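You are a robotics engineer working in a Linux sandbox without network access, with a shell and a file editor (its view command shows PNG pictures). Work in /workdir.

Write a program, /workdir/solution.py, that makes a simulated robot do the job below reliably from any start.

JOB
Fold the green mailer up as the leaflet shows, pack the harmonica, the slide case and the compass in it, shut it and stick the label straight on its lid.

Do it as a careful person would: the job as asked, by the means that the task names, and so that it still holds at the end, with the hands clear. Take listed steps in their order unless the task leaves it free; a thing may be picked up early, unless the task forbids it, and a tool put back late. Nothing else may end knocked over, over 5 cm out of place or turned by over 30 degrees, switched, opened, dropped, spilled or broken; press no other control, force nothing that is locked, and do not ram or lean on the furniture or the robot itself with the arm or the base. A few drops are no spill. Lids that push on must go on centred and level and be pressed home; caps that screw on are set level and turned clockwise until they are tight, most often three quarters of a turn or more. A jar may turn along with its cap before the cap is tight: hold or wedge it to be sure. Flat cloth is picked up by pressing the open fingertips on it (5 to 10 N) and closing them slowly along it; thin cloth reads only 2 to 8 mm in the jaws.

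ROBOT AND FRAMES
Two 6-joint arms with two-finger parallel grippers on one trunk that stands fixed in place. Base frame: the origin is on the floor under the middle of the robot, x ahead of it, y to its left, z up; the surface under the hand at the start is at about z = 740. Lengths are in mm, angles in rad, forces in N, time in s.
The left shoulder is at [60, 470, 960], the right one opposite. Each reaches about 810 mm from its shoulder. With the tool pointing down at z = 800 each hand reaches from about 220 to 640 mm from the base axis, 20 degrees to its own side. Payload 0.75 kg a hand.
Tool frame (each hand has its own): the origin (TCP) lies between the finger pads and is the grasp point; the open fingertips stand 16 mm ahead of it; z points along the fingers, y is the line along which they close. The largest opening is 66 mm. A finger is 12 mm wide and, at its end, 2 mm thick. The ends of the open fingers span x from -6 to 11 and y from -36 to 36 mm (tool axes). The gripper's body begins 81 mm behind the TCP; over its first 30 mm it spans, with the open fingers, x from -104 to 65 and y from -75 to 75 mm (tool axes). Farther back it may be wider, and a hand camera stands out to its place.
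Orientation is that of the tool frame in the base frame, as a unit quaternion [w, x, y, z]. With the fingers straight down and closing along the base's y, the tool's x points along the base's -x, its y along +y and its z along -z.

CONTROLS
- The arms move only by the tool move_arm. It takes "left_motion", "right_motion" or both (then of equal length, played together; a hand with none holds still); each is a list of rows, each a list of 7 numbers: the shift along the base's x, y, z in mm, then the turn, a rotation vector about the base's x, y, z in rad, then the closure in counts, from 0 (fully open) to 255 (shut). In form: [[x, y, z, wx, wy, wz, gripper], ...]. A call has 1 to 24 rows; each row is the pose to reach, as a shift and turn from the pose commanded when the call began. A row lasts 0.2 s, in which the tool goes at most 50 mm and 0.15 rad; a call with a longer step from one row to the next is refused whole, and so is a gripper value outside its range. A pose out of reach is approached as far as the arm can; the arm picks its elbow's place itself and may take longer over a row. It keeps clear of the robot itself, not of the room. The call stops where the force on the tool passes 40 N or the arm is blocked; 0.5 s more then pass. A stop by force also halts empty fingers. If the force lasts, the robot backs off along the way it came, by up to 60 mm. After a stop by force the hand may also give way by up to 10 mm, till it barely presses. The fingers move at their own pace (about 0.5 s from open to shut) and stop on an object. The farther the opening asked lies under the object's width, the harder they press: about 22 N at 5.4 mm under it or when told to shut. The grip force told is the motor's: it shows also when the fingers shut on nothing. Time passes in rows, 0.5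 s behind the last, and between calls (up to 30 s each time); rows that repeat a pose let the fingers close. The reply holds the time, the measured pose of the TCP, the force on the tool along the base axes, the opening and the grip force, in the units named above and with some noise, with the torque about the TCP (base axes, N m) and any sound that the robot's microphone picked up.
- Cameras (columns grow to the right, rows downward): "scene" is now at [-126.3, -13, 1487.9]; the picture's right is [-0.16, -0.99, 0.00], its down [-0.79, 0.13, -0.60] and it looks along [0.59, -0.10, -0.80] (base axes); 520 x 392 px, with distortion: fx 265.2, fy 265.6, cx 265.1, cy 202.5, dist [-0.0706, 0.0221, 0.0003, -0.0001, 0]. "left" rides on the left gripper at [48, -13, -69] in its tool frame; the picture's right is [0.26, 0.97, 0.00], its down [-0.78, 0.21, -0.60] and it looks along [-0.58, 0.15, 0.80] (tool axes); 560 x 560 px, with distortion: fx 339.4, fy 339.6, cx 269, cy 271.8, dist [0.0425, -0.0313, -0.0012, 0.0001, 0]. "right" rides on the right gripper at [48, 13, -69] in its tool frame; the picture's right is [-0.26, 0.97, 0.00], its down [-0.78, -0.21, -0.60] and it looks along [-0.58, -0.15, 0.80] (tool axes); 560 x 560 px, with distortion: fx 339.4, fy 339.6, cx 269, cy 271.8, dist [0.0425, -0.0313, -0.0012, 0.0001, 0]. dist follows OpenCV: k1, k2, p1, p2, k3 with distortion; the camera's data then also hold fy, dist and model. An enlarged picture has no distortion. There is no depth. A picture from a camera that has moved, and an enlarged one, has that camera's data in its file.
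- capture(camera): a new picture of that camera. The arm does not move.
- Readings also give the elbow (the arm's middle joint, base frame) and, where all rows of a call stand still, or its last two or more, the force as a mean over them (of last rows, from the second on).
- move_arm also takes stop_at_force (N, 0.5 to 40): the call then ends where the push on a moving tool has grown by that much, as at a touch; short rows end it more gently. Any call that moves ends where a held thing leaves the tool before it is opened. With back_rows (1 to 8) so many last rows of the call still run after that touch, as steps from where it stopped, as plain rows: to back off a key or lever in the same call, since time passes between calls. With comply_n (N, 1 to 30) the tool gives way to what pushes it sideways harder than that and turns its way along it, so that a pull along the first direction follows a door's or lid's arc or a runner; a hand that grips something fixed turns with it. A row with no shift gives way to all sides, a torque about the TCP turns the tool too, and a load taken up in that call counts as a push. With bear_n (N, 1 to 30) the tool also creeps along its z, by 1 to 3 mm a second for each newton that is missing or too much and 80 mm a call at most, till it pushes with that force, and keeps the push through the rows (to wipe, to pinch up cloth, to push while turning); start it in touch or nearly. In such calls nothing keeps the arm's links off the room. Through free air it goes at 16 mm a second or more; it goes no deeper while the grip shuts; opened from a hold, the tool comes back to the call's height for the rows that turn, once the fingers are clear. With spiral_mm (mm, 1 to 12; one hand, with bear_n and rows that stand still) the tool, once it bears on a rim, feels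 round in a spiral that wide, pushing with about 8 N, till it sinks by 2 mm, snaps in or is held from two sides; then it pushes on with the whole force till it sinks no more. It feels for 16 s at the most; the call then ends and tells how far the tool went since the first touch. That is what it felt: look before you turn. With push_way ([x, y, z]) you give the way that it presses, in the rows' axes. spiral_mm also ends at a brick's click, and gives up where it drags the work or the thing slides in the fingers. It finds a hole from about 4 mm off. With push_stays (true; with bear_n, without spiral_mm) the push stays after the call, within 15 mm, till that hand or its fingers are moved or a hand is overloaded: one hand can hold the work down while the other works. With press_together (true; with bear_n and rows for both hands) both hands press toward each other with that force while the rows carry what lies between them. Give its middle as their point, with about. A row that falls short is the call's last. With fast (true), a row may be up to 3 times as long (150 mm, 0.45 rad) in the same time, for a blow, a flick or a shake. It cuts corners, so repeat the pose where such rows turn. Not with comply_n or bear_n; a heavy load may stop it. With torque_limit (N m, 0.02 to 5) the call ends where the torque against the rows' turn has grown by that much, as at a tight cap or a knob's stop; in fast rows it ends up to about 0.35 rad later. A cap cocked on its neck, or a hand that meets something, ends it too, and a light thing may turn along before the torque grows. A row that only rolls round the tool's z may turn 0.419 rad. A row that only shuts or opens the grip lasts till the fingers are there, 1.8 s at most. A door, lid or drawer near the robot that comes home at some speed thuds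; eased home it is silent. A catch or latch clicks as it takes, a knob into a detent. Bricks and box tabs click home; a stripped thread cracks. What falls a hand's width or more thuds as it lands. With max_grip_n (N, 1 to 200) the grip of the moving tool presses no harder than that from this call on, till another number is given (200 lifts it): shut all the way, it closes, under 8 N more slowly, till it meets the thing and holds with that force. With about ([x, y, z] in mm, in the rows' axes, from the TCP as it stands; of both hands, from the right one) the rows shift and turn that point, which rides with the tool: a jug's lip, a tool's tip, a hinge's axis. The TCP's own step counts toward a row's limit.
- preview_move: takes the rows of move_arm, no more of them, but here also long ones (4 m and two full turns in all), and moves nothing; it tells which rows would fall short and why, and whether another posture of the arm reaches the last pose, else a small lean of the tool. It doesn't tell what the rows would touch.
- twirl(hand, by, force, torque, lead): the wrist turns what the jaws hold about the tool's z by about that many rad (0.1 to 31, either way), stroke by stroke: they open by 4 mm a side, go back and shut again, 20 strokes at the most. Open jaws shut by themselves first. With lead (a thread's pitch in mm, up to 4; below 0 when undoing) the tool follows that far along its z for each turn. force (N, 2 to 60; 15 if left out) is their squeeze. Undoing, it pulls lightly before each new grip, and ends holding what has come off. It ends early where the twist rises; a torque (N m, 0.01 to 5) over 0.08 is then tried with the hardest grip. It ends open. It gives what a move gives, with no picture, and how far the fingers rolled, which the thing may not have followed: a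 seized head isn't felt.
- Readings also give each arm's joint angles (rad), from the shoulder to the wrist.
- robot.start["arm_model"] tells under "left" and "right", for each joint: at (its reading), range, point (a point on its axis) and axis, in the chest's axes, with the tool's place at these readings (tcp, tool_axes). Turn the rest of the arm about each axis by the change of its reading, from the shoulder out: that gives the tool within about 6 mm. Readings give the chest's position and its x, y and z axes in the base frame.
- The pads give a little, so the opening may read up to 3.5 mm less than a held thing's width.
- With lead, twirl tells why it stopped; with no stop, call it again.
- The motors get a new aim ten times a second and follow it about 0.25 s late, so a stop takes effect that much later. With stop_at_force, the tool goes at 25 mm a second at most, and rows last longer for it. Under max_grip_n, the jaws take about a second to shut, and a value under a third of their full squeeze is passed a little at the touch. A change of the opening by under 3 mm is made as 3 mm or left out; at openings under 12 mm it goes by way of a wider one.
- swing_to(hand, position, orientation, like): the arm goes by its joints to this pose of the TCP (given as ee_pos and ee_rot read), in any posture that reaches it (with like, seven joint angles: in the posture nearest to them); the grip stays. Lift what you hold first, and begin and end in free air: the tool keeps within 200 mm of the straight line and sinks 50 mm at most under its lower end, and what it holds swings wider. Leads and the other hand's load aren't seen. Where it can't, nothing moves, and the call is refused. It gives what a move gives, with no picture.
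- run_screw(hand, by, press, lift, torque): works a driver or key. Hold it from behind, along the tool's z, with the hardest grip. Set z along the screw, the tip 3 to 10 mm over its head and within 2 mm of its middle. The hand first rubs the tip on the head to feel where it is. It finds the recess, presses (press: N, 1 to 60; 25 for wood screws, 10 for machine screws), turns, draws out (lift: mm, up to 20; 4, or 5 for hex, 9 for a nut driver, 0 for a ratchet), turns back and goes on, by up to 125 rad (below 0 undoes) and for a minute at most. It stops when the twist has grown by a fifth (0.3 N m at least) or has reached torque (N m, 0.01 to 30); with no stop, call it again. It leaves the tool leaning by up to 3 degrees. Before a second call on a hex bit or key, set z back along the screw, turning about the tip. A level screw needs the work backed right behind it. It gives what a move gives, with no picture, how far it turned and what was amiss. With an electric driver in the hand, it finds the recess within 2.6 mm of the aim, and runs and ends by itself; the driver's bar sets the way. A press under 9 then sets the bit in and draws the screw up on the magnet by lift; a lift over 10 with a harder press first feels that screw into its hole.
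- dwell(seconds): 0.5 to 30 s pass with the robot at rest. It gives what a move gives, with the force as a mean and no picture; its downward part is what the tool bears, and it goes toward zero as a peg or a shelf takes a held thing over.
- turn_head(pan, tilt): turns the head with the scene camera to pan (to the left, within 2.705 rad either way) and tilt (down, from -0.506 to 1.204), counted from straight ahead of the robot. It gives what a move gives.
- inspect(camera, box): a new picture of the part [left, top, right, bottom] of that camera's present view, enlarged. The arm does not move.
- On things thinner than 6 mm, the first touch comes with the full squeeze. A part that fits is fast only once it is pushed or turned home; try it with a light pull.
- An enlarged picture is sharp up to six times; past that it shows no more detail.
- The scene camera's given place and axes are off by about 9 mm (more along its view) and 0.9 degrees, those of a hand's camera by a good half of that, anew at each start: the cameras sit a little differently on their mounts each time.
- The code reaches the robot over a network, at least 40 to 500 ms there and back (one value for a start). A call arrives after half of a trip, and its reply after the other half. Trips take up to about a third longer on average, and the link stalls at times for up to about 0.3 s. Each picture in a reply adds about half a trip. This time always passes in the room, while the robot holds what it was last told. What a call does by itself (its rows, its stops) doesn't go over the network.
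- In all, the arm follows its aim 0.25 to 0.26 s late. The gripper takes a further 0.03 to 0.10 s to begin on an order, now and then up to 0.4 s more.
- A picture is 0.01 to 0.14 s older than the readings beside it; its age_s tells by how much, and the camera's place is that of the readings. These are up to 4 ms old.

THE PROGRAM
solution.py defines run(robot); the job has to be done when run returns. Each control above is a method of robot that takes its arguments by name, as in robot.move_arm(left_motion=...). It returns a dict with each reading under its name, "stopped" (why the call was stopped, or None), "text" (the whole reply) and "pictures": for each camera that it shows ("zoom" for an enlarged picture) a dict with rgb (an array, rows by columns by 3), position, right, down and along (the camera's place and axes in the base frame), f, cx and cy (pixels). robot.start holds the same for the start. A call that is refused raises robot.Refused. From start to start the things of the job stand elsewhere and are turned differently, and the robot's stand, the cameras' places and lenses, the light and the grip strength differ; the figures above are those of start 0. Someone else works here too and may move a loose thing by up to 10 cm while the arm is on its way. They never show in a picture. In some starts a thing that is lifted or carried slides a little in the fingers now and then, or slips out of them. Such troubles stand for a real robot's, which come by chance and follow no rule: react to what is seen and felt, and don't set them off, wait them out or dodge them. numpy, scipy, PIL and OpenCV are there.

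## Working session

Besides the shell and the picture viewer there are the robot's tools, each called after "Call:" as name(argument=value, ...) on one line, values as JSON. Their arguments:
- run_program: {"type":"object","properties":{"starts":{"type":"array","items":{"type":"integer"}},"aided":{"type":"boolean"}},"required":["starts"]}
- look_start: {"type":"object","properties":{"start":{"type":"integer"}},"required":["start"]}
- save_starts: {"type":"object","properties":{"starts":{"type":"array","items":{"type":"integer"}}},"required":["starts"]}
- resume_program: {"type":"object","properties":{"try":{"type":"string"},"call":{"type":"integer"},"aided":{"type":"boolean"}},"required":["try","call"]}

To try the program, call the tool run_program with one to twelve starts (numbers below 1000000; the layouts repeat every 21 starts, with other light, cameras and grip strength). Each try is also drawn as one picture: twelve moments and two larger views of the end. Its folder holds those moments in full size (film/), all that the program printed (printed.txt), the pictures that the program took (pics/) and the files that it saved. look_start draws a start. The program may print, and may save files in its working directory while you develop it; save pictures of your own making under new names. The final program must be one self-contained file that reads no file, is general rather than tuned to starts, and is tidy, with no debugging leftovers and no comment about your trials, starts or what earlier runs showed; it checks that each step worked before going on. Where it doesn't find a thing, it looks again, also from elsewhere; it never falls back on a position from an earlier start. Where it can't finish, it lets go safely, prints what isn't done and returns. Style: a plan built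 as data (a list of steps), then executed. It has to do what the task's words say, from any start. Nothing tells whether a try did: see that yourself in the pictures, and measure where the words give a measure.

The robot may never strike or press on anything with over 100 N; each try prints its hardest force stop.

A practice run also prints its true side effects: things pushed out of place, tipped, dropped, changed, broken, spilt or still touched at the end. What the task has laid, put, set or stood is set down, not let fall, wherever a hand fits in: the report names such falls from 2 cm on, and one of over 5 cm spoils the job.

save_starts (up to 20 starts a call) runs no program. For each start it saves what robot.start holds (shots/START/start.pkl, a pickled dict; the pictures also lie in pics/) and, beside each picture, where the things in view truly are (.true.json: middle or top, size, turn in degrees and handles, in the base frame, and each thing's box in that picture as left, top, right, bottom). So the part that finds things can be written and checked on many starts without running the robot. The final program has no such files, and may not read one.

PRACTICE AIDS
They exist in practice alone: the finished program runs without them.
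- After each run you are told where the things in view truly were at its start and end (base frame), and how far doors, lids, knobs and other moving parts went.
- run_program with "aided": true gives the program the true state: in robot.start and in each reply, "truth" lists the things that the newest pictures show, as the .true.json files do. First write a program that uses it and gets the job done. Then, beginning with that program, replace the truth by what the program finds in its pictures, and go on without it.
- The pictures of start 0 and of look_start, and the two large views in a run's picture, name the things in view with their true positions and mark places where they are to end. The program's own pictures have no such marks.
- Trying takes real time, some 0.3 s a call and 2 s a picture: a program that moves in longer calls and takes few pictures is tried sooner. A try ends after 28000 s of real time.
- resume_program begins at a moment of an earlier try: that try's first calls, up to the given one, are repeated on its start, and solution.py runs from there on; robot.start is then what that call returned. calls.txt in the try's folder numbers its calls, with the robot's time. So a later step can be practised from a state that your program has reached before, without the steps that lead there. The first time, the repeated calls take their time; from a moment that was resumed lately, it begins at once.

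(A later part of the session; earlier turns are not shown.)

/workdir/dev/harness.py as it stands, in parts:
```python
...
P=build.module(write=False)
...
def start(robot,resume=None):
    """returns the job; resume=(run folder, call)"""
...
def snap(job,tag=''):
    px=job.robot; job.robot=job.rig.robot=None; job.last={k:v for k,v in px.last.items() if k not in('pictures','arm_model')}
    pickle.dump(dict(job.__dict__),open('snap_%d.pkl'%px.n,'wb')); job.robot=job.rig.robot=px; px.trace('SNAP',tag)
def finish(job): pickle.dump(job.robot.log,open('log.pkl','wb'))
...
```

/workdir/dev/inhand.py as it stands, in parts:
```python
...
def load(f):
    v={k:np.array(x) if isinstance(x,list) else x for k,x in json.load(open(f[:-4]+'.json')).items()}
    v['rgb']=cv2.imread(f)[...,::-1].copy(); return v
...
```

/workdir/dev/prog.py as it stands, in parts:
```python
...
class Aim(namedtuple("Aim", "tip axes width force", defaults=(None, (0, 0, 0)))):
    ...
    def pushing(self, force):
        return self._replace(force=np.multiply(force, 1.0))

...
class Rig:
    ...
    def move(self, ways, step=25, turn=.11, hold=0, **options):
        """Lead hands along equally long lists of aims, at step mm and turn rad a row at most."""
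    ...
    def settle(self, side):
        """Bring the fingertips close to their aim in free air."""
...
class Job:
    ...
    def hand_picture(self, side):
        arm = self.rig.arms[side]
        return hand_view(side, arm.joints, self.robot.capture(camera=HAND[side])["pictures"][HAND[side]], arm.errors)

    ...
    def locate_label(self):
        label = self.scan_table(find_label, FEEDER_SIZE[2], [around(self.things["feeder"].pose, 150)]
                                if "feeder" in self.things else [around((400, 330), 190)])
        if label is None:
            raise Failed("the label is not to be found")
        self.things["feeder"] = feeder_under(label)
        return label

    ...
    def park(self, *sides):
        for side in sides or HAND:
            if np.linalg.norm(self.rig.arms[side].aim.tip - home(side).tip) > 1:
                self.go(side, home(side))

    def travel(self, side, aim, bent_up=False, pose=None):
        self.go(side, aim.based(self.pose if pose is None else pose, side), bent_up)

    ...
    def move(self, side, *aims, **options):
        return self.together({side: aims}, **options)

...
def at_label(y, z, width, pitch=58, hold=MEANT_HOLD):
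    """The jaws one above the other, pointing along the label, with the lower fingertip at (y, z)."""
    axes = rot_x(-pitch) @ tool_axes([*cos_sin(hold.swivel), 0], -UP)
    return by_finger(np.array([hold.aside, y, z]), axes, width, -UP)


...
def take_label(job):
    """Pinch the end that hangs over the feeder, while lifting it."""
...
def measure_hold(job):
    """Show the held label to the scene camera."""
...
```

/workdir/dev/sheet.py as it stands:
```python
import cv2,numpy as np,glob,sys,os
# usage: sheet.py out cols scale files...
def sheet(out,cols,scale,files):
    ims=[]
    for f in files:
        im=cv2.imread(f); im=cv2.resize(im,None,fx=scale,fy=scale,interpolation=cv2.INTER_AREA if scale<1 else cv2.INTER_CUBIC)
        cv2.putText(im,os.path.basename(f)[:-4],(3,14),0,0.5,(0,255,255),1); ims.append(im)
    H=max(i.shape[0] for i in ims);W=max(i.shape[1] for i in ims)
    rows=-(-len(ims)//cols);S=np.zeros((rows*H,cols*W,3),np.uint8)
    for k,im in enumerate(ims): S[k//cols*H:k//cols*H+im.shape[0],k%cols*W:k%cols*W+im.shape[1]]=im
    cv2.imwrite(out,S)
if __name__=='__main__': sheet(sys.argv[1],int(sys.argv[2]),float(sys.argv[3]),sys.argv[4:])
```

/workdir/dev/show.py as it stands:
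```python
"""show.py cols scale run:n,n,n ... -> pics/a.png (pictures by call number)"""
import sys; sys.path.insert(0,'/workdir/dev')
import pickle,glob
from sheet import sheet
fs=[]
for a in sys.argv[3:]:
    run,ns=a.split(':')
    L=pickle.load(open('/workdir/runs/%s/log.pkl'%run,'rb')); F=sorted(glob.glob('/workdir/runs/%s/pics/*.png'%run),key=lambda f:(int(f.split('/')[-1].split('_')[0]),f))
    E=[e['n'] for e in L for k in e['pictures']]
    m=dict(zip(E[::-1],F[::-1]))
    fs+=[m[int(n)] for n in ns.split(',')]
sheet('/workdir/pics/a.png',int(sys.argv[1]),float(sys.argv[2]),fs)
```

Call:
run_program(starts=[115,109,112,120], aided=true)

```text
start 115: the program ran to its end; ended at 91 s after 86 calls; force stops 0; side effects: ml label is still touched; picture: runs/112_start115/film.png
truly, at the start (base frame, mm): green mailer middle [373.0, 12.0, 741.0], turned -66.0 degrees; harmonica middle [580.0, -503.0, 757.0], turned -156.0 degrees; green mailer inside top [376.0, 14.0, 743.0], turned -66.0 degrees; slide case middle [539.0, -336.0, 756.0], turned -155.0 degrees; compass middle [531.0, -430.0, 756.0], turned -179.0 degrees; label middle [452.0, 373.0, 815.0], turned -104.0 degrees; green mailer front wall middle [295.0, -23.0, 741.0], turned to 0.0 degrees (shut 90.0, open 0.0); green mailer back wall middle [451.0, 47.0, 741.0], turned to -0.0 degrees (shut 90.0, open 0.0); green mailer left outer wall middle [320.0, 128.0, 741.0], turned to -0.0 degrees (shut 90.0, open 0.0); green mailer left front ear middle [247.0, 86.0, 741.0], turned to -0.0 degrees (shut 90.0, open 0.0); green mailer left back ear middle [400.0, 156.0, 741.0], turned to 0.0 degrees (shut 90.0, open 0.0); green mailer left wall top middle [307.0, 158.0,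 741.0], turned to 0.0 degrees (shut 90.0, open 0.0); green mailer right outer wall middle [425.0, -104.0, 741.0], turned to -0.0 degrees (shut 90.0, open 0.0); green mailer left inner wall middle [294.0, 187.0, 741.0], turned to 0.0 degrees (shut 90.0, open 0.0); green mailer right front ear middle [345.0, -132.0, 741.0], turned to -0.0 degrees (shut 90.0, open 0.0); green mailer right back ear middle [499.0, -62.0, 741.0], turned to 0.0 degrees (shut 90.0, open 0.0)
truly, at the end (base frame, mm): green mailer middle [373.0, 12.0, 741.0], turned -66.0 degrees; harmonica middle [580.0, -503.0, 757.0], turned -156.0 degrees; green mailer inside top [376.0, 14.0, 743.0], turned -66.0 degrees; slide case middle [539.0, -336.0, 756.0], turned -155.0 degrees; compass middle [531.0, -430.0, 756.0], turned -179.0 degrees; label middle [335.0, -2.0, 975.0], turned -90.0 degrees; green mailer front wall middle [295.0, -23.0, 741.0], turned to 0.0 degrees (shut 90.0, open 0.0); green mailer left front ear middle [247.0, 86.0, 741.0], turned to -0.0 degrees (shut 90.0, open 0.0); green mailer right front ear middle [345.0, -132.0, 741.0], turned to -0.0 degrees (shut 90.0, open 0.0); green mailer left outer wall middle [320.0, 128.0, 741.0], turned to -0.0 degrees (shut 90.0, open 0.0); green mailer left wall top middle [307.0, 158.0, 741.0], turned to 0.0 degrees (shut 90.0, open 0.0); green mailer right outer wall middle [425.0, -104.0, 741.0], turned to -0.0 degrees (shut 90.0, open 0.0); green mailer back wall middle [451.0, 47.0, 741.0], turned to -0.0 degrees (shut 90.0, open 0.0); green mailer left inner wall middle [294.0, 187.0, 741.0], turned to 0.0 degrees (shut 90.0, open 0.0); green mailer right wall top middle [439.0, -134.0, 741.0], turned to 0.0 degrees (shut 90.0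, open 0.0); green mailer left back ear middle [400.0, 156.0, 741.0], turned to 0.0 degrees (shut 90.0, open 0.0)
truly, parts that move: green mailer front wall turns from 90 (shut) to 0 (open) degrees: 0 at the start, 0 to 0 on the way, 0 at the end; green mailer back wall turns from 90 (shut) to 0 (open) degrees: -0 at the start, -0 to -0 on the way, -0 at the end; green mailer left outer wall turns from 90 (shut) to 0 (open) degrees: -0 at the start, -0 to -0 on the way, -0 at the end; green mailer left front ear turns from 90 (shut) to 0 (open) degrees: -0 at the start, -0 to -0 on the way, -0 at the end; green mailer left back ear turns from 90 (shut) to 0 (open) degrees: 0 at the start, 0 to 0 on the way, 0 at the end; green mailer left wall top turns from 90 (shut) to 0 (open) degrees: 0 at the start, 0 to 0 on the way, 0 at the end; green mailer right outer wall turns from 90 (shut) to 0 (open) degrees: -0 at the start, -0 to -0 on the way, -0 at the end; green mailer left inner wall turns from 90 (shut) to 0 (open) degrees: 0 at the start, 0 to 0 on the way, 0 at the end
shift [-3.5  0.4  0.3] scene [ 449.   376.9 -103.9] true [452.0, 373.0, 815.0] -104.0
150 68 hand-scene [ 3.9 -0.   0.6] tip [ -0.7 -34.3 164.3] true [452.0, 373.0, 815.0] -104.0 0
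120 70 hand-scene [ 4.   3.7 -0.2] tip [  0.6 -34.4 134.1] true [452.0, 373.0, 815.0] -104.0 0
62 72 hand-scene [ 4.3  2.4 -0. ] tip [  0.5 -32.   76.5] true [452.0, 373.0, 815.0] -104.0 0
(-32, 62, 50) 74 hand-scene [4.  7.  0.1] tip [ 1.6 -9.9 76.4] true [452.0, 373.0, 815.0] -104.0 0
(-30, 71, 50) 76 hand-scene [5.4 3.1 2.7] tip [-0.8 -9.3 82.7] true [452.0, 373.0, 818.0] -104.0 0
(-27, 78, 46) 78 hand-scene [6.7 5.8 7.5] tip [-0.8 -7.9 89.2] true [454.0, 373.0, 822.0] -104.0 0
shut 80 hand-scene [ 9.  28.2 -2.6] tip [  0.5 -28.5  86.2] true [449.0, 373.0, 824.0] -104.0 24
up 82 hand-scene None tip [  1.8 -31.9 158.6] true [435.0, 376.0, 874.0] -105.0 61
[ 3.8 67.2 78.5]

start 109: the program ran to its end; ended at 119 s after 92 calls; force stops 0; side effects: ml label is still touched; picture: runs/112_start109/film.png
truly, at the start (base frame, mm): green mailer middle [333.0, 53.0, 741.0], turned -67.0 degrees; harmonica middle [443.0, -455.0, 757.0], turned 157.0 degrees; green mailer inside top [337.0, 54.0, 743.0], turned -67.0 degrees; slide case middle [535.0, -311.0, 756.0], turned 158.0 degrees; compass middle [462.0, -370.0, 756.0], turned 134.0 degrees; label middle [338.0, 380.0, 815.0], turned -100.0 degrees; green mailer right inner wall middle [407.0, -124.0, 741.0], turned to 0.0 degrees (shut 90.0, open 0.0); green mailer right wall top middle [395.0, -95.0, 741.0], turned to 0.0 degrees (shut 90.0, open 0.0); green mailer right front ear middle [302.0, -90.0, 741.0], turned to -0.0 degrees (shut 90.0, open 0.0); green mailer front wall middle [255.0, 20.0, 741.0], turned to 0.0 degrees (shut 90.0, open 0.0); green mailer right outer wall middle [382.0, -65.0, 741.0], turned to -0.0 degrees (shut 90.0, open 0.0); green mailer left front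 ear middle [210.0, 131.0, 741.0], turned to -0.0 degrees (shut 90.0, open 0.0); green mailer left outer wall middle [284.0, 170.0, 741.0], turned to -0.0 degrees (shut 90.0, open 0.0); green mailer back wall middle [412.0, 86.0, 741.0], turned to -0.0 degrees (shut 90.0, open 0.0); keepsake board middle [480.0, -379.0, 744.0], turned 154.0 degrees; green mailer left wall top middle [272.0, 200.0, 741.0], turned to 0.0 degrees (shut 90.0, open 0.0)
truly, at the end (base frame, mm): green mailer middle [333.0, 53.0, 741.0], turned -67.0 degrees; harmonica middle [443.0, -455.0, 757.0], turned 157.0 degrees; green mailer inside top [337.0, 54.0, 743.0], turned -67.0 degrees; slide case middle [535.0, -311.0, 756.0], turned 158.0 degrees; compass middle [462.0, -370.0, 756.0], turned 134.0 degrees; label middle [330.0, -7.0, 973.0], turned -91.0 degrees; green mailer front wall middle [255.0, 20.0, 741.0], turned to 0.0 degrees (shut 90.0, open 0.0); green mailer right outer wall middle [382.0, -65.0, 741.0], turned to -0.0 degrees (shut 90.0, open 0.0); green mailer right wall top middle [395.0, -95.0, 741.0], turned to 0.0 degrees (shut 90.0, open 0.0); green mailer back wall middle [412.0, 86.0, 741.0], turned to -0.0 degrees (shut 90.0, open 0.0); green mailer right inner wall middle [407.0, -124.0, 741.0], turned to 0.0 degrees (shut 90.0, open 0.0); green mailer right back ear middle [457.0, -25.0, 741.0], turned to 0.0 degrees (shut 90.0, open 0.0); green mailer left outer wall middle [284.0, 170.0, 741.0], turned to -0.0 degrees (shut 90.0, open 0.0); green mailer left back ear middle [365.0, 196.0, 741.0], turned to 0.0 degrees (shut 90.0, open 0.0); green mailer lid middle [490.0, 118.0, 741.0], turned to -0.0 degrees (shut 90.0, open 0.0); green mailer left inner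 wall middle [260.0, 230.0, 741.0], turned to 0.0 degrees (shut 90.0, open 0.0)
truly, parts that move: green mailer right inner wall turns from 90 (shut) to 0 (open) degrees: 0 at the start, 0 to 0 on the way, 0 at the end; green mailer right wall top turns from 90 (shut) to 0 (open) degrees: 0 at the start, 0 to 0 on the way, 0 at the end; green mailer right front ear turns from 90 (shut) to 0 (open) degrees: -0 at the start, -0 to -0 on the way, -0 at the end; green mailer front wall turns from 90 (shut) to 0 (open) degrees: 0 at the start, 0 to 0 on the way, 0 at the end; green mailer right outer wall turns from 90 (shut) to 0 (open) degrees: -0 at the start, -0 to -0 on the way, -0 at the end; green mailer left front ear turns from 90 (shut) to 0 (open) degrees: -0 at the start, -0 to -0 on the way, -0 at the end; green mailer left outer wall turns from 90 (shut) to 0 (open) degrees: -0 at the start, -0 to -0 on the way, -0 at the end; green mailer back wall turns from 90 (shut) to 0 (open) degrees: -0 at the start, -0 to -0 on the way, -0 at the end
shift [-1.1  2.9  0.6] scene [335.4 386.2 -98.6] true [338.0, 380.0, 815.0] -100.0
150 74 hand-scene [ 1.8 -0.2 -0.5] tip [ -0.7 -34.8 161. ] true [338.0, 380.0, 815.0] -100.0 0
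120 76 hand-scene [ 2.4  0.1 -0.7] tip [  1.4 -34.4 135.4] true [338.0, 380.0, 815.0] -100.0 0
62 79 hand-scene [ 2.3  0.8 -0.6] tip [  1.  -29.6  75.7] true [338.0, 380.0, 815.0] -100.0 0
(-32, 62, 50) 81 hand-scene [ 2.4  0.8 -0.5] tip [ 1.1 -9.8 76.3] true [338.0, 380.0, 815.0] -100.0 0
(-30, 71, 50) 83 hand-scene [ 2.8  1.9 -0.2] tip [-0.2 -9.3 82.2] true [338.0, 380.0, 817.0] -100.0 0
(-27, 78, 46) 85 hand-scene [2.6 4.5 0. ] tip [-0.  -8.1 88.5] true [340.0, 380.0, 821.0] -100.0 0
shut 87 hand-scene [ 2.7 16.3 -0.8] tip [ -1.2 -30.8  85.1] true [333.0, 382.0, 822.0] -99.0 23
up 89 hand-scene [ 34.5 -56.2 -77.8] tip [  1.7 -32.6 158.3] true [319.0, 380.0, 874.0] -99.0 62
[ 4.8 63.2 77.8]

start 112: the program ran to its end; ended at 110 s after 90 calls; force stops 0; side effects: ml label is still touched; picture: runs/112_start112/film.png
truly, at the start (base frame, mm): green mailer middle [357.0, -20.0, 741.0], turned -119.0 degrees; harmonica middle [600.0, -446.0, 757.0], turned -82.0 degrees; green mailer inside top [360.0, -22.0, 743.0], turned -119.0 degrees; slide case middle [429.0, -440.0, 756.0], turned -81.0 degrees; compass middle [517.0, -473.0, 756.0], turned -105.0 degrees; label middle [359.0, 285.0, 815.0], turned -89.0 degrees; green mailer front wall middle [282.0, 21.0, 741.0], turned to 0.0 degrees (shut 90.0, open 0.0); green mailer back wall middle [432.0, -61.0, 741.0], turned to -0.0 degrees (shut 90.0, open 0.0); green mailer left outer wall middle [418.0, 92.0, 741.0], turned to -0.0 degrees (shut 90.0, open 0.0); green mailer right outer wall middle [295.0, -132.0, 741.0], turned to -0.0 degrees (shut 90.0, open 0.0); green mailer left front ear middle [340.0, 125.0, 741.0], turned to -0.0 degrees (shut 90.0, open 0.0); green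 mailer right front ear middle [225.0, -85.0, 741.0], turned to -0.0 degrees (shut 90.0, open 0.0); green mailer left back ear middle [488.0, 45.0, 741.0], turned to 0.0 degrees (shut 90.0, open 0.0); green mailer left wall top middle [434.0, 120.0, 741.0], turned to 0.0 degrees (shut 90.0, open 0.0); green mailer right back ear middle [373.0, -166.0, 741.0], turned to 0.0 degrees (shut 90.0, open 0.0); green mailer right wall top middle [280.0, -160.0, 741.0], turned to 0.0 degrees (shut 90.0, open 0.0)
truly, at the end (base frame, mm): green mailer middle [357.0, -20.0, 741.0], turned -119.0 degrees; harmonica middle [600.0, -446.0, 757.0], turned -82.0 degrees; slide case middle [429.0, -440.0, 756.0], turned -81.0 degrees; compass middle [517.0, -473.0, 756.0], turned -105.0 degrees; label middle [323.0, -3.0, 973.0], turned -91.0 degrees; green mailer front wall middle [282.0, 21.0, 741.0], turned to 0.0 degrees (shut 90.0, open 0.0); green mailer right outer wall middle [295.0, -132.0, 741.0], turned to -0.0 degrees (shut 90.0, open 0.0); green mailer left front ear middle [340.0, 125.0, 741.0], turned to -0.0 degrees (shut 90.0, open 0.0); green mailer right wall top middle [280.0, -160.0, 741.0], turned to 0.0 degrees (shut 90.0, open 0.0); green mailer back wall middle [432.0, -61.0, 741.0], turned to -0.0 degrees (shut 90.0, open 0.0); green mailer left outer wall middle [418.0, 92.0, 741.0], turned to -0.0 degrees (shut 90.0, open 0.0); green mailer right inner wall middle [265.0, -188.0, 741.0], turned to 0.0 degrees (shut 90.0, open 0.0); green mailer right back ear middle [373.0, -166.0, 741.0], turned to 0.0 degrees (shut 90.0, open 0.0); green mailer left wall top middle [434.0, 120.0, 741.0], turned to 0.0 degrees (shut 90.0, open 0.0); green mailer left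 back ear middle [488.0, 45.0, 741.0], turned to 0.0 degrees (shut 90.0, open 0.0); green mailer left inner wall middle [449.0, 148.0, 741.0], turned to 0.0 degrees (shut 90.0, open 0.0)
truly, parts that move: green mailer front wall turns from 90 (shut) to 0 (open) degrees: 0 at the start, 0 to 0 on the way, 0 at the end; green mailer back wall turns from 90 (shut) to 0 (open) degrees: -0 at the start, -0 to -0 on the way, -0 at the end; green mailer left outer wall turns from 90 (shut) to 0 (open) degrees: -0 at the start, -0 to -0 on the way, -0 at the end; green mailer right outer wall turns from 90 (shut) to 0 (open) degrees: -0 at the start, -0 to -0 on the way, -0 at the end; green mailer left front ear turns from 90 (shut) to 0 (open) degrees: -0 at the start, -0 to -0 on the way, -0 at the end; green mailer right front ear turns from 90 (shut) to 0 (open) degrees: -0 at the start, -0 to -0 on the way, -0 at the end; green mailer left back ear turns from 90 (shut) to 0 (open) degrees: 0 at the start, 0 to 0 on the way, 0 at the end; green mailer left wall top turns from 90 (shut) to 0 (open) degrees: 0 at the start, 0 to 0 on the way, 0 at the end
shift [ 4.7 -1.8 -0.1] scene [366.3 285.6 -89.1] true [359.0, 285.0, 815.0] -89.0
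150 73 hand-scene [ 0.8  0.2 -0.1] tip [ -0.6 -35.  163.5] true [359.0, 285.0, 815.0] -89.0 0
120 75 hand-scene [ 0.9 -0.   0.1] tip [ -0.7 -35.3 134.4] true [359.0, 285.0, 815.0] -89.0 0
62 77 hand-scene [ 1.5  0.5 -0.1] tip [ -1.4 -32.   75.6] true [359.0, 285.0, 815.0] -89.0 0
(-32, 62, 50) 79 hand-scene [ 1.  -0.  -0.9] tip [  1.4 -10.   75.9] true [359.0, 285.0, 815.0] -89.0 0
(-30, 71, 50) 81 hand-scene [ 1.2  1.  -0.2] tip [ 0.9 -8.8 83.2] true [360.0, 285.0, 818.0] -89.0 0
(-27, 78, 46) 83 hand-scene [3.1 3.8 0.3] tip [ 1.5 -7.4 88.9] true [361.0, 285.0, 821.0] -89.0 0
shut 85 hand-scene [ 1.5 15.2 -0.9] tip [ -1.4 -29.4  86.4] true [355.0, 285.0, 824.0] -89.0 19
up 87 hand-scene None tip [  2.2 -32.1 159.7] true [341.0, 281.0, 875.0] -89.0 61
[ 3.8 62.4 77.5]

start 120: the program ran to its end; ended at 117 s after 94 calls; force stops 0; side effects: ml label is still touched; picture: runs/112_start120/film.png
truly, at the start (base frame, mm): green mailer middle [278.0, 59.0, 741.0], turned -77.0 degrees; harmonica middle [364.0, -354.0, 757.0], turned 82.0 degrees; green mailer inside top [282.0, 60.0, 743.0], turned -77.0 degrees; slide case middle [527.0, -406.0, 756.0], turned 83.0 degrees; compass middle [452.0, -351.0, 756.0], turned 59.0 degrees; label middle [365.0, 407.0, 815.0], turned -98.0 degrees; keepsake board middle [448.0, -370.0, 744.0], turned 79.0 degrees; green mailer back wall middle [362.0, 78.0, 741.0], turned to -0.0 degrees (shut 90.0, open 0.0); green mailer left back ear middle [334.0, 194.0, 741.0], turned to 0.0 degrees (shut 90.0, open 0.0); green mailer lid middle [443.0, 96.0, 741.0], turned to -0.0 degrees (shut 90.0, open 0.0); green mailer left outer wall middle [250.0, 183.0, 741.0], turned to -0.0 degrees (shut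 90.0, open 0.0); green mailer left lid wing middle [421.0, 202.0, 741.0], turned to 0.0 degrees (shut 90.0, open 0.0); green mailer right back ear middle [387.0, -39.0, 741.0], turned to 0.0 degrees (shut 90.0, open 0.0); green mailer left wall top middle [243.0, 215.0, 741.0], turned to 0.0 degrees (shut 90.0, open 0.0); green mailer front wall middle [195.0, 40.0, 741.0], turned to 0.0 degrees (shut 90.0, open 0.0); green mailer right outer wall middle [306.0, -65.0, 741.0], turned to -0.0 degrees (shut 90.0, open 0.0)
truly, at the end (base frame, mm): green mailer middle [278.0, 59.0, 741.0], turned -77.0 degrees; harmonica middle [364.0, -354.0, 757.0], turned 82.0 degrees; green mailer inside top [282.0, 60.0, 743.0], turned -77.0 degrees; slide case middle [527.0, -406.0, 756.0], turned 83.0 degrees; compass middle [452.0, -351.0, 756.0], turned 59.0 degrees; label middle [328.0, -4.0, 974.0], turned -90.0 degrees; green mailer back wall middle [362.0, 78.0, 741.0], turned to -0.0 degrees (shut 90.0, open 0.0); green mailer right inner wall middle [320.0, -128.0, 741.0], turned to 0.0 degrees (shut 90.0, open 0.0); green mailer right lid wing middle [468.0, -9.0, 741.0], turned to 0.0 degrees (shut 90.0, open 0.0); green mailer lid middle [443.0, 96.0, 741.0], turned to -0.0 degrees (shut 90.0, open 0.0); green mailer left outer wall middle [250.0, 183.0, 741.0], turned to -0.0 degrees (shut 90.0, open 0.0); green mailer left back ear middle [334.0, 194.0, 741.0], turned to 0.0 degrees (shut 90.0, open 0.0); keepsake board middle [448.0, -370.0, 744.0], turned 79.0 degrees; green mailer left lid wing middle [421.0, 202.0, 741.0], turned to 0.0 degrees (shut 90.0, open 0.0); green mailer left inner wall middle [236.0, 246.0, 741.0], turned to 0.0 degrees (shut 90.0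, open 0.0); green mailer tuck flap middle [522.0, 114.0, 741.0], turned to -0.0 degrees (shut 90.0, open 0.0)
truly, parts that move: green mailer back wall turns from 90 (shut) to 0 (open) degrees: -0 at the start, -0 to -0 on the way, -0 at the end; green mailer left back ear turns from 90 (shut) to 0 (open) degrees: 0 at the start, 0 to 0 on the way, 0 at the end; green mailer lid turns from 90 (shut) to 0 (open) degrees: -0 at the start, -0 to -0 on the way, -0 at the end; green mailer left outer wall turns from 90 (shut) to 0 (open) degrees: -0 at the start, -0 to -0 on the way, -0 at the end; green mailer left lid wing turns from 90 (shut) to 0 (open) degrees: 0 at the start, 0 to 0 on the way, 0 at the end; green mailer right back ear turns from 90 (shut) to 0 (open) degrees: 0 at the start, 0 to 0 on the way, 0 at the end; green mailer left wall top turns from 90 (shut) to 0 (open) degrees: 0 at the start, 0 to 0 on the way, 0 at the end; green mailer front wall turns from 90 (shut) to 0 (open) degrees: 0 at the start, 0 to 0 on the way, 0 at the end
shift [ 0.9  0.2 -0.1] scene [369.6 409.5 -97.6] true [365.0, 407.0, 815.0] -98.0
150 75 hand-scene [ 3.3 -0.8  0.4] tip [ -0.3 -33.7 165.1] true [365.0, 407.0, 815.0] -98.0 0
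120 77 hand-scene [ 2.9 -0.6 -0.3] tip [  1.  -33.9 135. ] true [365.0, 407.0, 815.0] -98.0 0
62 80 hand-scene [ 3.7  1.2 -0.4] tip [ -0.9 -31.8  73.8] true [365.0, 407.0, 815.0] -98.0 0
(-32, 62, 50) 82 hand-scene [ 3.8  2.3 -0.5] tip [  0.1 -10.7  76.9] true [365.0, 407.0, 815.0] -98.0 0
(-30, 71, 50) 84 hand-scene [4.3 2.2 0.9] tip [-0.8 -9.9 81.2] true [366.0, 407.0, 817.0] -98.0 0
(-27, 78, 46) 86 hand-scene [6.2 5.2 0.9] tip [-1.  -8.4 87.9] true [367.0, 407.0, 821.0] -98.0 0
shut 88 hand-scene [ 4.6 16.3 -1.2] tip [ -0.6 -31.   85.3] true [360.0, 408.0, 822.0] -98.0 24
up 90 hand-scene None tip [  1.1 -32.3 157.6] true [347.0, 407.0, 873.0] -98.0 62
[ 4.6 64.  77.9]
```

```bash
cd /workdir && python3 dev/show.py 4 .8 112_start115:68,70,72,74,76,78,80,82
```

```text
(no output)
```

View /workdir/pics/a.png

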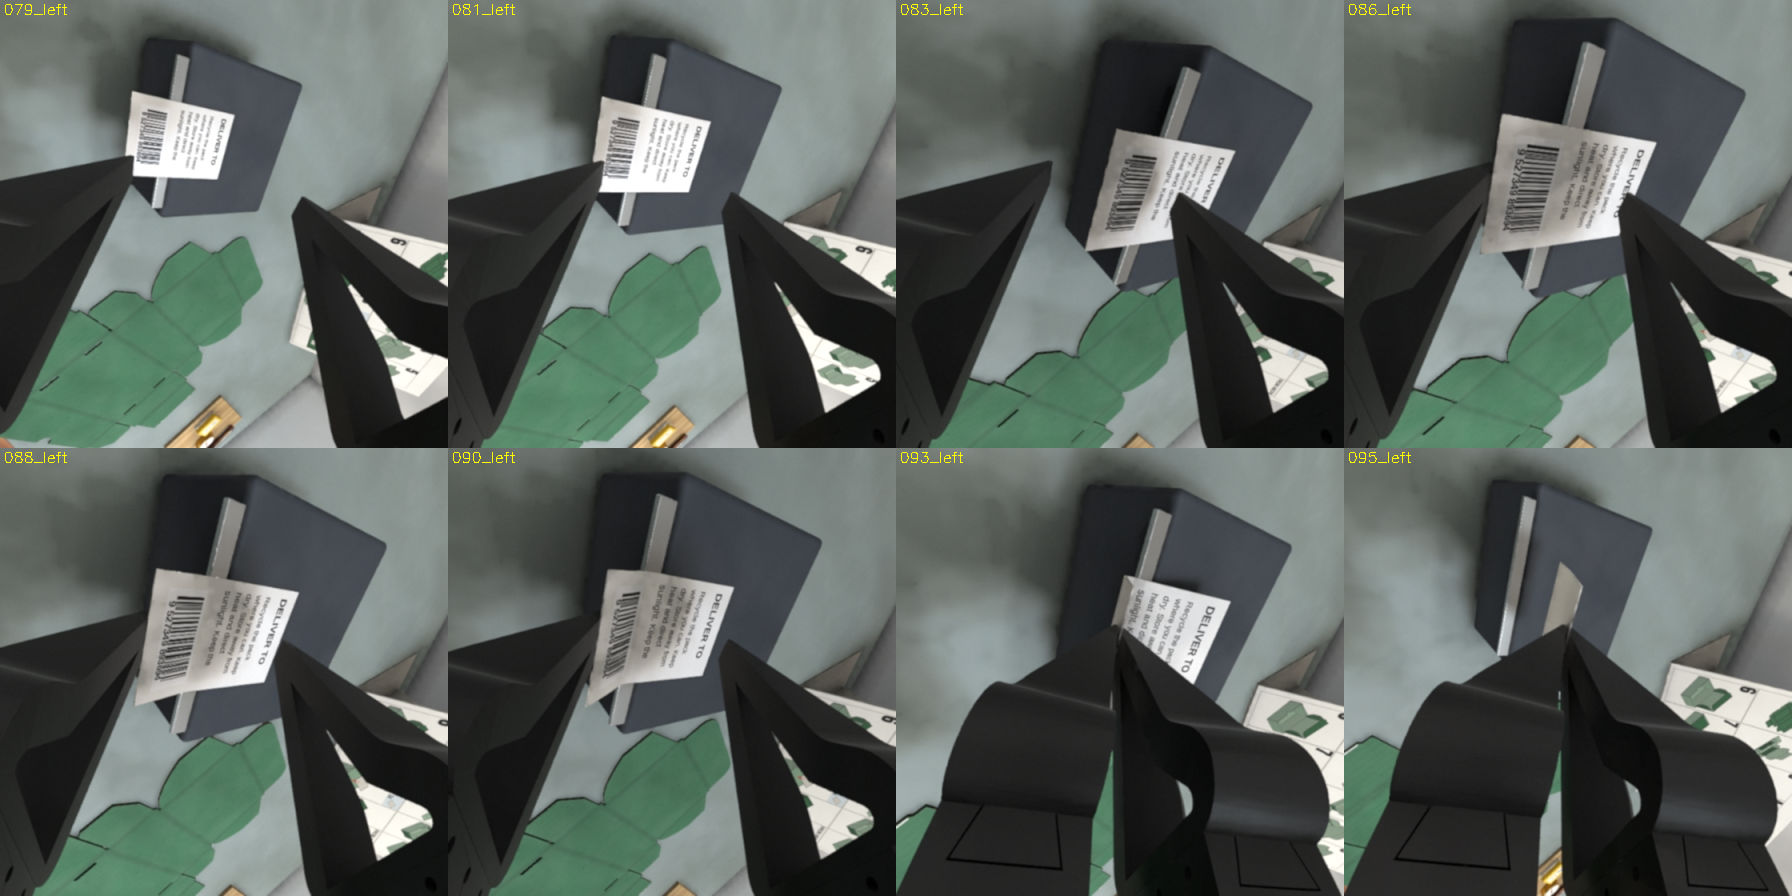

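```bash
cd /workdir && grep -H "slipped\|not between\|label" runs/{098,099,1[01]?}_start*/printed.txt | grep -v "labelled" | cut -c1-170; echo; grep -H "left the tool" runs/1[01]?_start*/trace.txt | grep -i "pick\|pack\|label" | cut -c1-230 | head -30
```

```text
runs/102_start1/printed.txt:Trouble while trying to fold the tuck flap: the flap is not between the fingers
runs/102_start1/printed.txt:Trouble while trying to fold the tuck flap: the flap is not between the fingers
runs/103_start28/printed.txt:Trouble while trying to pack the harmonica: the harmonica slipped out
runs/104_start42/printed.txt:Trouble while trying to fold the tuck flap: the flap is not between the fingers
runs/104_start42/printed.txt:Trouble while trying to fold the tuck flap: the flap is not between the fingers
runs/104_start42/printed.txt:Not done: fold the tuck flap; shut the lid; lay the label on the lid; press the label on
runs/104_start43/printed.txt:Trouble while trying to lay the label on the lid: the mailer was moved
runs/111_start115/printed.txt:Trouble while trying to lay the label on the lid: the label is not between the fingers
runs/111_start115/printed.txt:Trouble while trying to lay the label on the lid: the label is not between the fingers
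runs/111_start115/printed.txt:Trouble while trying to lay the label on the lid: the label is not between the fingers
runs/111_start115/printed.txt:Not done: lay the label on the lid; press the label on

runs/103_start28/trace.txt:552 982 pack:1768>pick:1728  |r [327 181  93] e[ -1.5   2.2 -30.8] f[1 0 0] w0/0 stopped in row 6 (right hand): the held thing left the tool
```

```bash
cd /workdir && ls runs/112_start115/*.pkl; tail -22 runs/112_start115/trace.txt | cut -c1-200
```

```text
runs/112_start115/log.pkl
runs/112_start115/snap_65.pkl
63 inspect survey:1178>locate_things:1083>locate_item:1061>scan_table:1054>zoom_on:1048>zoom:1020 
64 inspect look:1038>zoom:1020 
64 LOOK 369,12,-65.3 d[-4.   0.4  0.7] 
65 inspect locate_label:1069>scan_table:1054>zoom_on:1048>zoom:1020 
65 SNAP label
68 capture see:12>hand_picture:1025 
69 72   |l [-319  198  134] e[ 0.1 -0.8  0.8] f[0 1 3] w50/0 
70 capture see:12>hand_picture:1025 
71 73   |l [-317  200   76] e[-0.3 -1.2  1.2] f[1 0 2] w50/0 
72 capture see:12>hand_picture:1025 
73 76   |l [-303  216   76] e[ 1.8 -0.3  1.1] f[-3 -4  1] w50/0 
74 capture see:12>hand_picture:1025 
75 77   |l [-304  218   83] e[-1.   0.1 -1.5] f[-1  0 -3] w50/0 
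76 capture see:12>hand_picture:1025 
77 78   |l [-303  219   89] e[-0.9  0.2 -0.9] f[ 0  1 -3] w47/0 
78 capture see:12>hand_picture:1025 
79 82   |l [-315  202   86] e[ 0.1 -0.7 -1.8] f[4 4 0] w0/24 
80 capture see:12>hand_picture:1025 
81 86   |l [-316  199  159] e[ 1.5 -1.1 -1.4] f[ 0  0 -5] w0/24 
82 capture see:12>hand_picture:1025 
86 inspect measure_hold:1966>label_seen:1947>zoom_on:1048>zoom:1020 
86 NOTE [331.3  -2.9  -1.6] {'name': 'label', 'centre': [335.0, -2.0, 975.0], 'size': [50.0, 76.0, 0.0], 'yaw': -90.0, 'tilt': 6, 'foot_top_z': [971.0, 978.0], 'n': 86}
```

```bash
cd /workdir && cat > dev/exp_drag.py <<'E'
import sys; sys.path.insert(0,'/workdir/dev')
from harness import *
L=P.LEFT; A=P.at_label; UP=P.UP
def deg(p): return None if p is None else np.array([p[0],p[1],np.degrees(p[2])])
def run(robot):
    job=start(robot,('112_start115',65)); px=job.robot
    def see(tag):
        v=job.hand_picture(L); t=px.T['label']; f=[x for k,x in px.T.items() if 'feeder' in k or 'dispenser' in k]
        print(tag,px.n,'true',t.get('centre'),t.get('yaw'),t.get('tilt'),[(x['centre'],x['yaw']) for x in f])
    try:
        for y0,dy,force in ((5,27,3),(-10,-25,3)):
            label=job.locate_label(); print(deg(label))
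            job.travel(L,A(-55,150,0),pose=label); job.move(L,A(y0,110,0),A(y0,84,0),pose=label,step=15); see('above')
            job.move(L,A(y0,76,0),A(y0,76,0).pushing(-force*UP),pose=label,step=3); see('down')
            job.move(L,A(y0+dy,76,0).pushing(-force*UP),pose=label,step=3); see('dragged')
            job.move(L,A(y0+dy,76,0),A(y0+dy,120,0),A(-55,150,50),pose=label,step=10); see('up')
            job.park(); snap(job,'x')
        P.take_label(job); see('taken'); print(np.array(P.measure_hold(job)))
    finally: finish(job)
E
cp dev/exp_drag.py solution.py
```

```text
(no output)
```

Call:
resume_program(try="112_start115", call=65, aided=true)

```text
start 115: the program ran to its end; ended at 122 s after 40 calls; force stops 0; side effects: ml label is still touched; picture: runs/113_start115/film.png
truly, at the start (base frame, mm): green mailer middle [373.0, 12.0, 741.0], turned -66.0 degrees; harmonica middle [580.0, -503.0, 757.0], turned -156.0 degrees; green mailer inside top [376.0, 14.0, 743.0], turned -66.0 degrees; slide case middle [539.0, -336.0, 756.0], turned -155.0 degrees; compass middle [531.0, -430.0, 756.0], turned -179.0 degrees; label middle [452.0, 373.0, 815.0], turned -104.0 degrees; green mailer front wall middle [295.0, -23.0, 741.0], turned to 0.0 degrees (shut 90.0, open 0.0); green mailer back wall middle [451.0, 47.0, 741.0], turned to -0.0 degrees (shut 90.0, open 0.0); green mailer left outer wall middle [320.0, 128.0, 741.0], turned to -0.0 degrees (shut 90.0, open 0.0); green mailer left front ear middle [247.0, 86.0, 741.0], turned to -0.0 degrees (shut 90.0, open 0.0); green mailer left back ear middle [400.0, 156.0, 741.0], turned to 0.0 degrees (shut 90.0, open 0.0); green mailer left wall top middle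 [307.0, 158.0, 741.0], turned to 0.0 degrees (shut 90.0, open 0.0); green mailer right outer wall middle [425.0, -104.0, 741.0], turned to -0.0 degrees (shut 90.0, open 0.0); green mailer left inner wall middle [294.0, 187.0, 741.0], turned to 0.0 degrees (shut 90.0, open 0.0); green mailer right front ear middle [345.0, -132.0, 741.0], turned to -0.0 degrees (shut 90.0, open 0.0); green mailer right back ear middle [499.0, -62.0, 741.0], turned to 0.0 degrees (shut 90.0, open 0.0)
truly, at the end (base frame, mm): green mailer middle [373.0, 12.0, 741.0], turned -66.0 degrees; harmonica middle [580.0, -503.0, 757.0], turned -156.0 degrees; green mailer inside top [376.0, 14.0, 743.0], turned -66.0 degrees; slide case middle [539.0, -336.0, 756.0], turned -155.0 degrees; compass middle [531.0, -430.0, 756.0], turned -179.0 degrees; label middle [335.0, -2.0, 975.0], turned -89.0 degrees; green mailer front wall middle [295.0, -23.0, 741.0], turned to 0.0 degrees (shut 90.0, open 0.0); green mailer left front ear middle [247.0, 86.0, 741.0], turned to -0.0 degrees (shut 90.0, open 0.0); green mailer right front ear middle [345.0, -132.0, 741.0], turned to -0.0 degrees (shut 90.0, open 0.0); green mailer left outer wall middle [320.0, 128.0, 741.0], turned to -0.0 degrees (shut 90.0, open 0.0); green mailer left wall top middle [307.0, 158.0, 741.0], turned to 0.0 degrees (shut 90.0, open 0.0); green mailer right outer wall middle [425.0, -104.0, 741.0], turned to -0.0 degrees (shut 90.0, open 0.0); green mailer back wall middle [451.0, 47.0, 741.0], turned to -0.0 degrees (shut 90.0, open 0.0); green mailer left inner wall middle [294.0, 187.0, 741.0], turned to 0.0 degrees (shut 90.0, open 0.0); green mailer right wall top middle [439.0, -134.0, 741.0], turned to 0.0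 degrees (shut 90.0, open 0.0); green mailer left back ear middle [400.0, 156.0, 741.0], turned to 0.0 degrees (shut 90.0, open 0.0)
truly, parts that move: green mailer front wall turns from 90 (shut) to 0 (open) degrees: 0 at the start, 0 to 0 on the way, 0 at the end; green mailer back wall turns from 90 (shut) to 0 (open) degrees: -0 at the start, -0 to -0 on the way, -0 at the end; green mailer left outer wall turns from 90 (shut) to 0 (open) degrees: -0 at the start, -0 to -0 on the way, -0 at the end; green mailer left front ear turns from 90 (shut) to 0 (open) degrees: -0 at the start, -0 to -0 on the way, -0 at the end; green mailer left back ear turns from 90 (shut) to 0 (open) degrees: 0 at the start, 0 to 0 on the way, 0 at the end; green mailer left wall top turns from 90 (shut) to 0 (open) degrees: 0 at the start, 0 to 0 on the way, 0 at the end; green mailer right outer wall turns from 90 (shut) to 0 (open) degrees: -0 at the start, -0 to -0 on the way, -0 at the end; green mailer left inner wall turns from 90 (shut) to 0 (open) degrees: 0 at the start, 0 to 0 on the way, 0 at the end
[ 448.9  376.9 -103.7]
above 70 true [452.0, 373.0, 815.0] -104.0 0 [([496.0, 362.0, 777.0], -104.0)]
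down 72 true [452.0, 373.0, 815.0] -104.0 0 [([496.0, 362.0, 777.0], -104.0)]
dragged 74 true [452.0, 373.0, 815.0] -104.0 0 [([496.0, 362.0, 777.0], -104.0)]
up 76 true [452.0, 373.0, 815.0] -104.0 0 [([496.0, 362.0, 777.0], -104.0)]
[ 448.8  377.  -103.8]
above 83 true [452.0, 373.0, 815.0] -104.0 0 [([496.0, 362.0, 777.0], -104.0)]
down 85 true [452.0, 373.0, 815.0] -104.0 0 [([496.0, 362.0, 777.0], -104.0)]
dragged 87 true [453.0, 373.0, 812.0] -104.0 0 [([496.0, 362.0, 777.0], -104.0)]
up 89 true [452.0, 373.0, 815.0] -104.0 1 [([496.0, 362.0, 777.0], -104.0)]
taken 101 true [435.0, 377.0, 874.0] -104.0 61 [([496.0, 362.0, 777.0], -104.0)]
[ 3.4 66.3 78.9]
```

```bash
cd /workdir && grep -v "inspect\|capture" runs/113_start115/trace.txt | cut -c1-160; python3 dev/show.py 4 .8 113_start115:70,72,74,76,83,85,87,89; python3 - <<'E'
import pickle
L=pickle.load(open('/workdir/runs/113_start115/log.pkl','rb'))
T=[e['T'] for e in L if e['T']][-1]
for k,v in T.items():
    if 'label' in k or 'feeder' in k: print(v)
E
```

```text
69 73   |l [-295  228   85] e[-0.3 -0.8  0.6] f[2 1 2] w0/26 
71 75   |l [-295  229   78] e[-0.2 -0.1  1.9] f[ 0 -2  9] w0/25 
73 78   |l [-279  250   78] e[-0.6 -0.2  1.8] f[-5 -6  7] w0/26 
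75 81   |l [-320  198  161] e[-0.8 -0.3 -2.6] f[ 4  5 -1] w50/0 
78 SNAP x
82 90   |l [-305  215   85] e[-0.7 -1.9  0.8] f[1 1 2] w0/24 
84 92   |l [-305  216   78] e[-0.4 -0.9  1.9] f[ 0 -1  9] w0/23 
86 94   |l [-322  195   72] e[-2.7 -2.5 -4.1] f[ 4  4 -3] w0/24 
88 98   |l [-318  197  162] e[ 1.1 -1.  -1.6] f[ 0 -1 -3] w50/0 
91 SNAP x
95 106 take_label:1954  |l [-318  199   74] e[-1.1 -1.4 -1.3] f[0 0 1] w50/0 
96 107 take_label:1955>settle:475  |l [-318  199   73] e[-1.1 -1.4 -1.8] f[-3 -3  1] w50/0 
97 108 take_label:1955>settle:475  |l [-317  200   75] e[ 0.3 -0.4 -0.7] f[ 1 -1 -2] w50/0 
98 110 take_label:1956  |l [-303  218   89] e[-0.6 -0.7 -1.6] f[ 0  0 -3] w47/0 
99 114 take_label:1957  |l [-315  202   87] e[ 0.5 -0.4 -1.1] f[ 4  4 -2] w0/17 
100 117 take_label:1958  |l [-316  199  159] e[ 1.4 -0.8 -1.4] f[-1 -1 -4] w0/16 
105 NOTE [330.6  -2.4  -1.6] {'name': 'label', 'centre': [335.0, -2.0, 975.0], 'size': [50.0, 76.0, 0.0], 'yaw': -89.0, 'tilt': 6, 'foot_top_z': [971.0, 978.0],
{'name': 'label', 'centre': [335.0, -2.0, 975.0], 'size': [50.0, 76.0, 0.0], 'yaw': -89.0, 'tilt': 6, 'foot_top_z': [971.0, 978.0], 'n': 105}
{'name': 'label feeder', 'centre': [496.0, 362.0, 777.0], 'size': [120.0, 118.0, 75.0], 'yaw': -104.0, 'tilt': 0, 'foot_top_z': [740.0, 815.0], 'n': 103}
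```

View /workdir/pics/a.png

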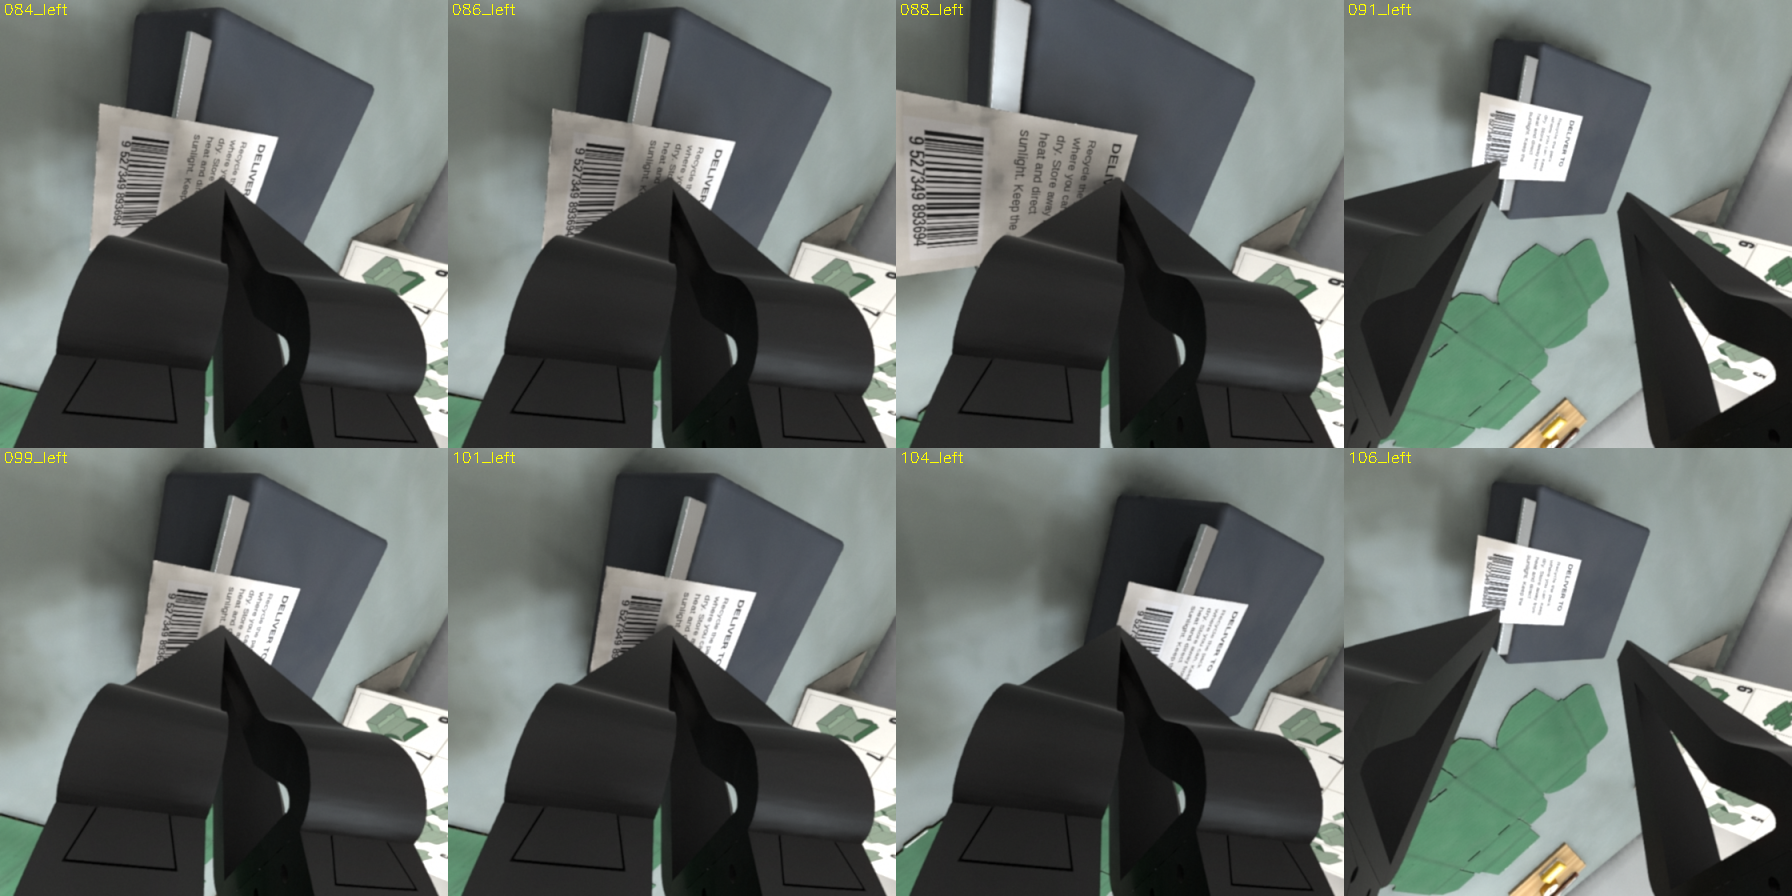

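```bash
cd /workdir && cat > dev/exp_off.py <<'E'
import sys; sys.path.insert(0,'/workdir/dev')
from harness import *
L=P.LEFT; UP=P.UP
DY,DZ=-5,0
def A(y,z,w): return P.at_label(y+DY,z+DZ,w)
def run(robot):
    job=start(robot,('112_start115',65)); px=job.robot
    def see(tag):
        v=job.hand_picture(L); t=px.T['label']
        print(tag,px.n,'true',t.get('centre'),t.get('yaw'),t.get('tilt'),px.T['label feeder']['centre'])
    try:
        label=job.locate_label()
        job.travel(L,A(-55,150,50),pose=label)
        job.move(L,A(-55,120,50),A(-52,62,50),pose=label,step=20); job.rig.settle(L)
        job.move(L,A(-32,62,50),A(-30,71,50),A(-27,78,46),pose=label,step=4); see('under')
        job.move(L,A(-27,82,20),A(-28,88,0),pose=label,step=3,hold=4,max_grip_n=20); see('shut')
        job.move(L,A(-32,105,0),A(-32,160,0),pose=label,step=6); see('up'); snap(job)
        print(DY,DZ,np.array(P.measure_hold(job)))
    except P.Failed as e: print(DY,DZ,e); job.park(); job.locate_label(); print(px.T['label']); snap(job)
    finally: finish(job)
E
cp dev/exp_off.py solution.py
```

```text
(no output)
```

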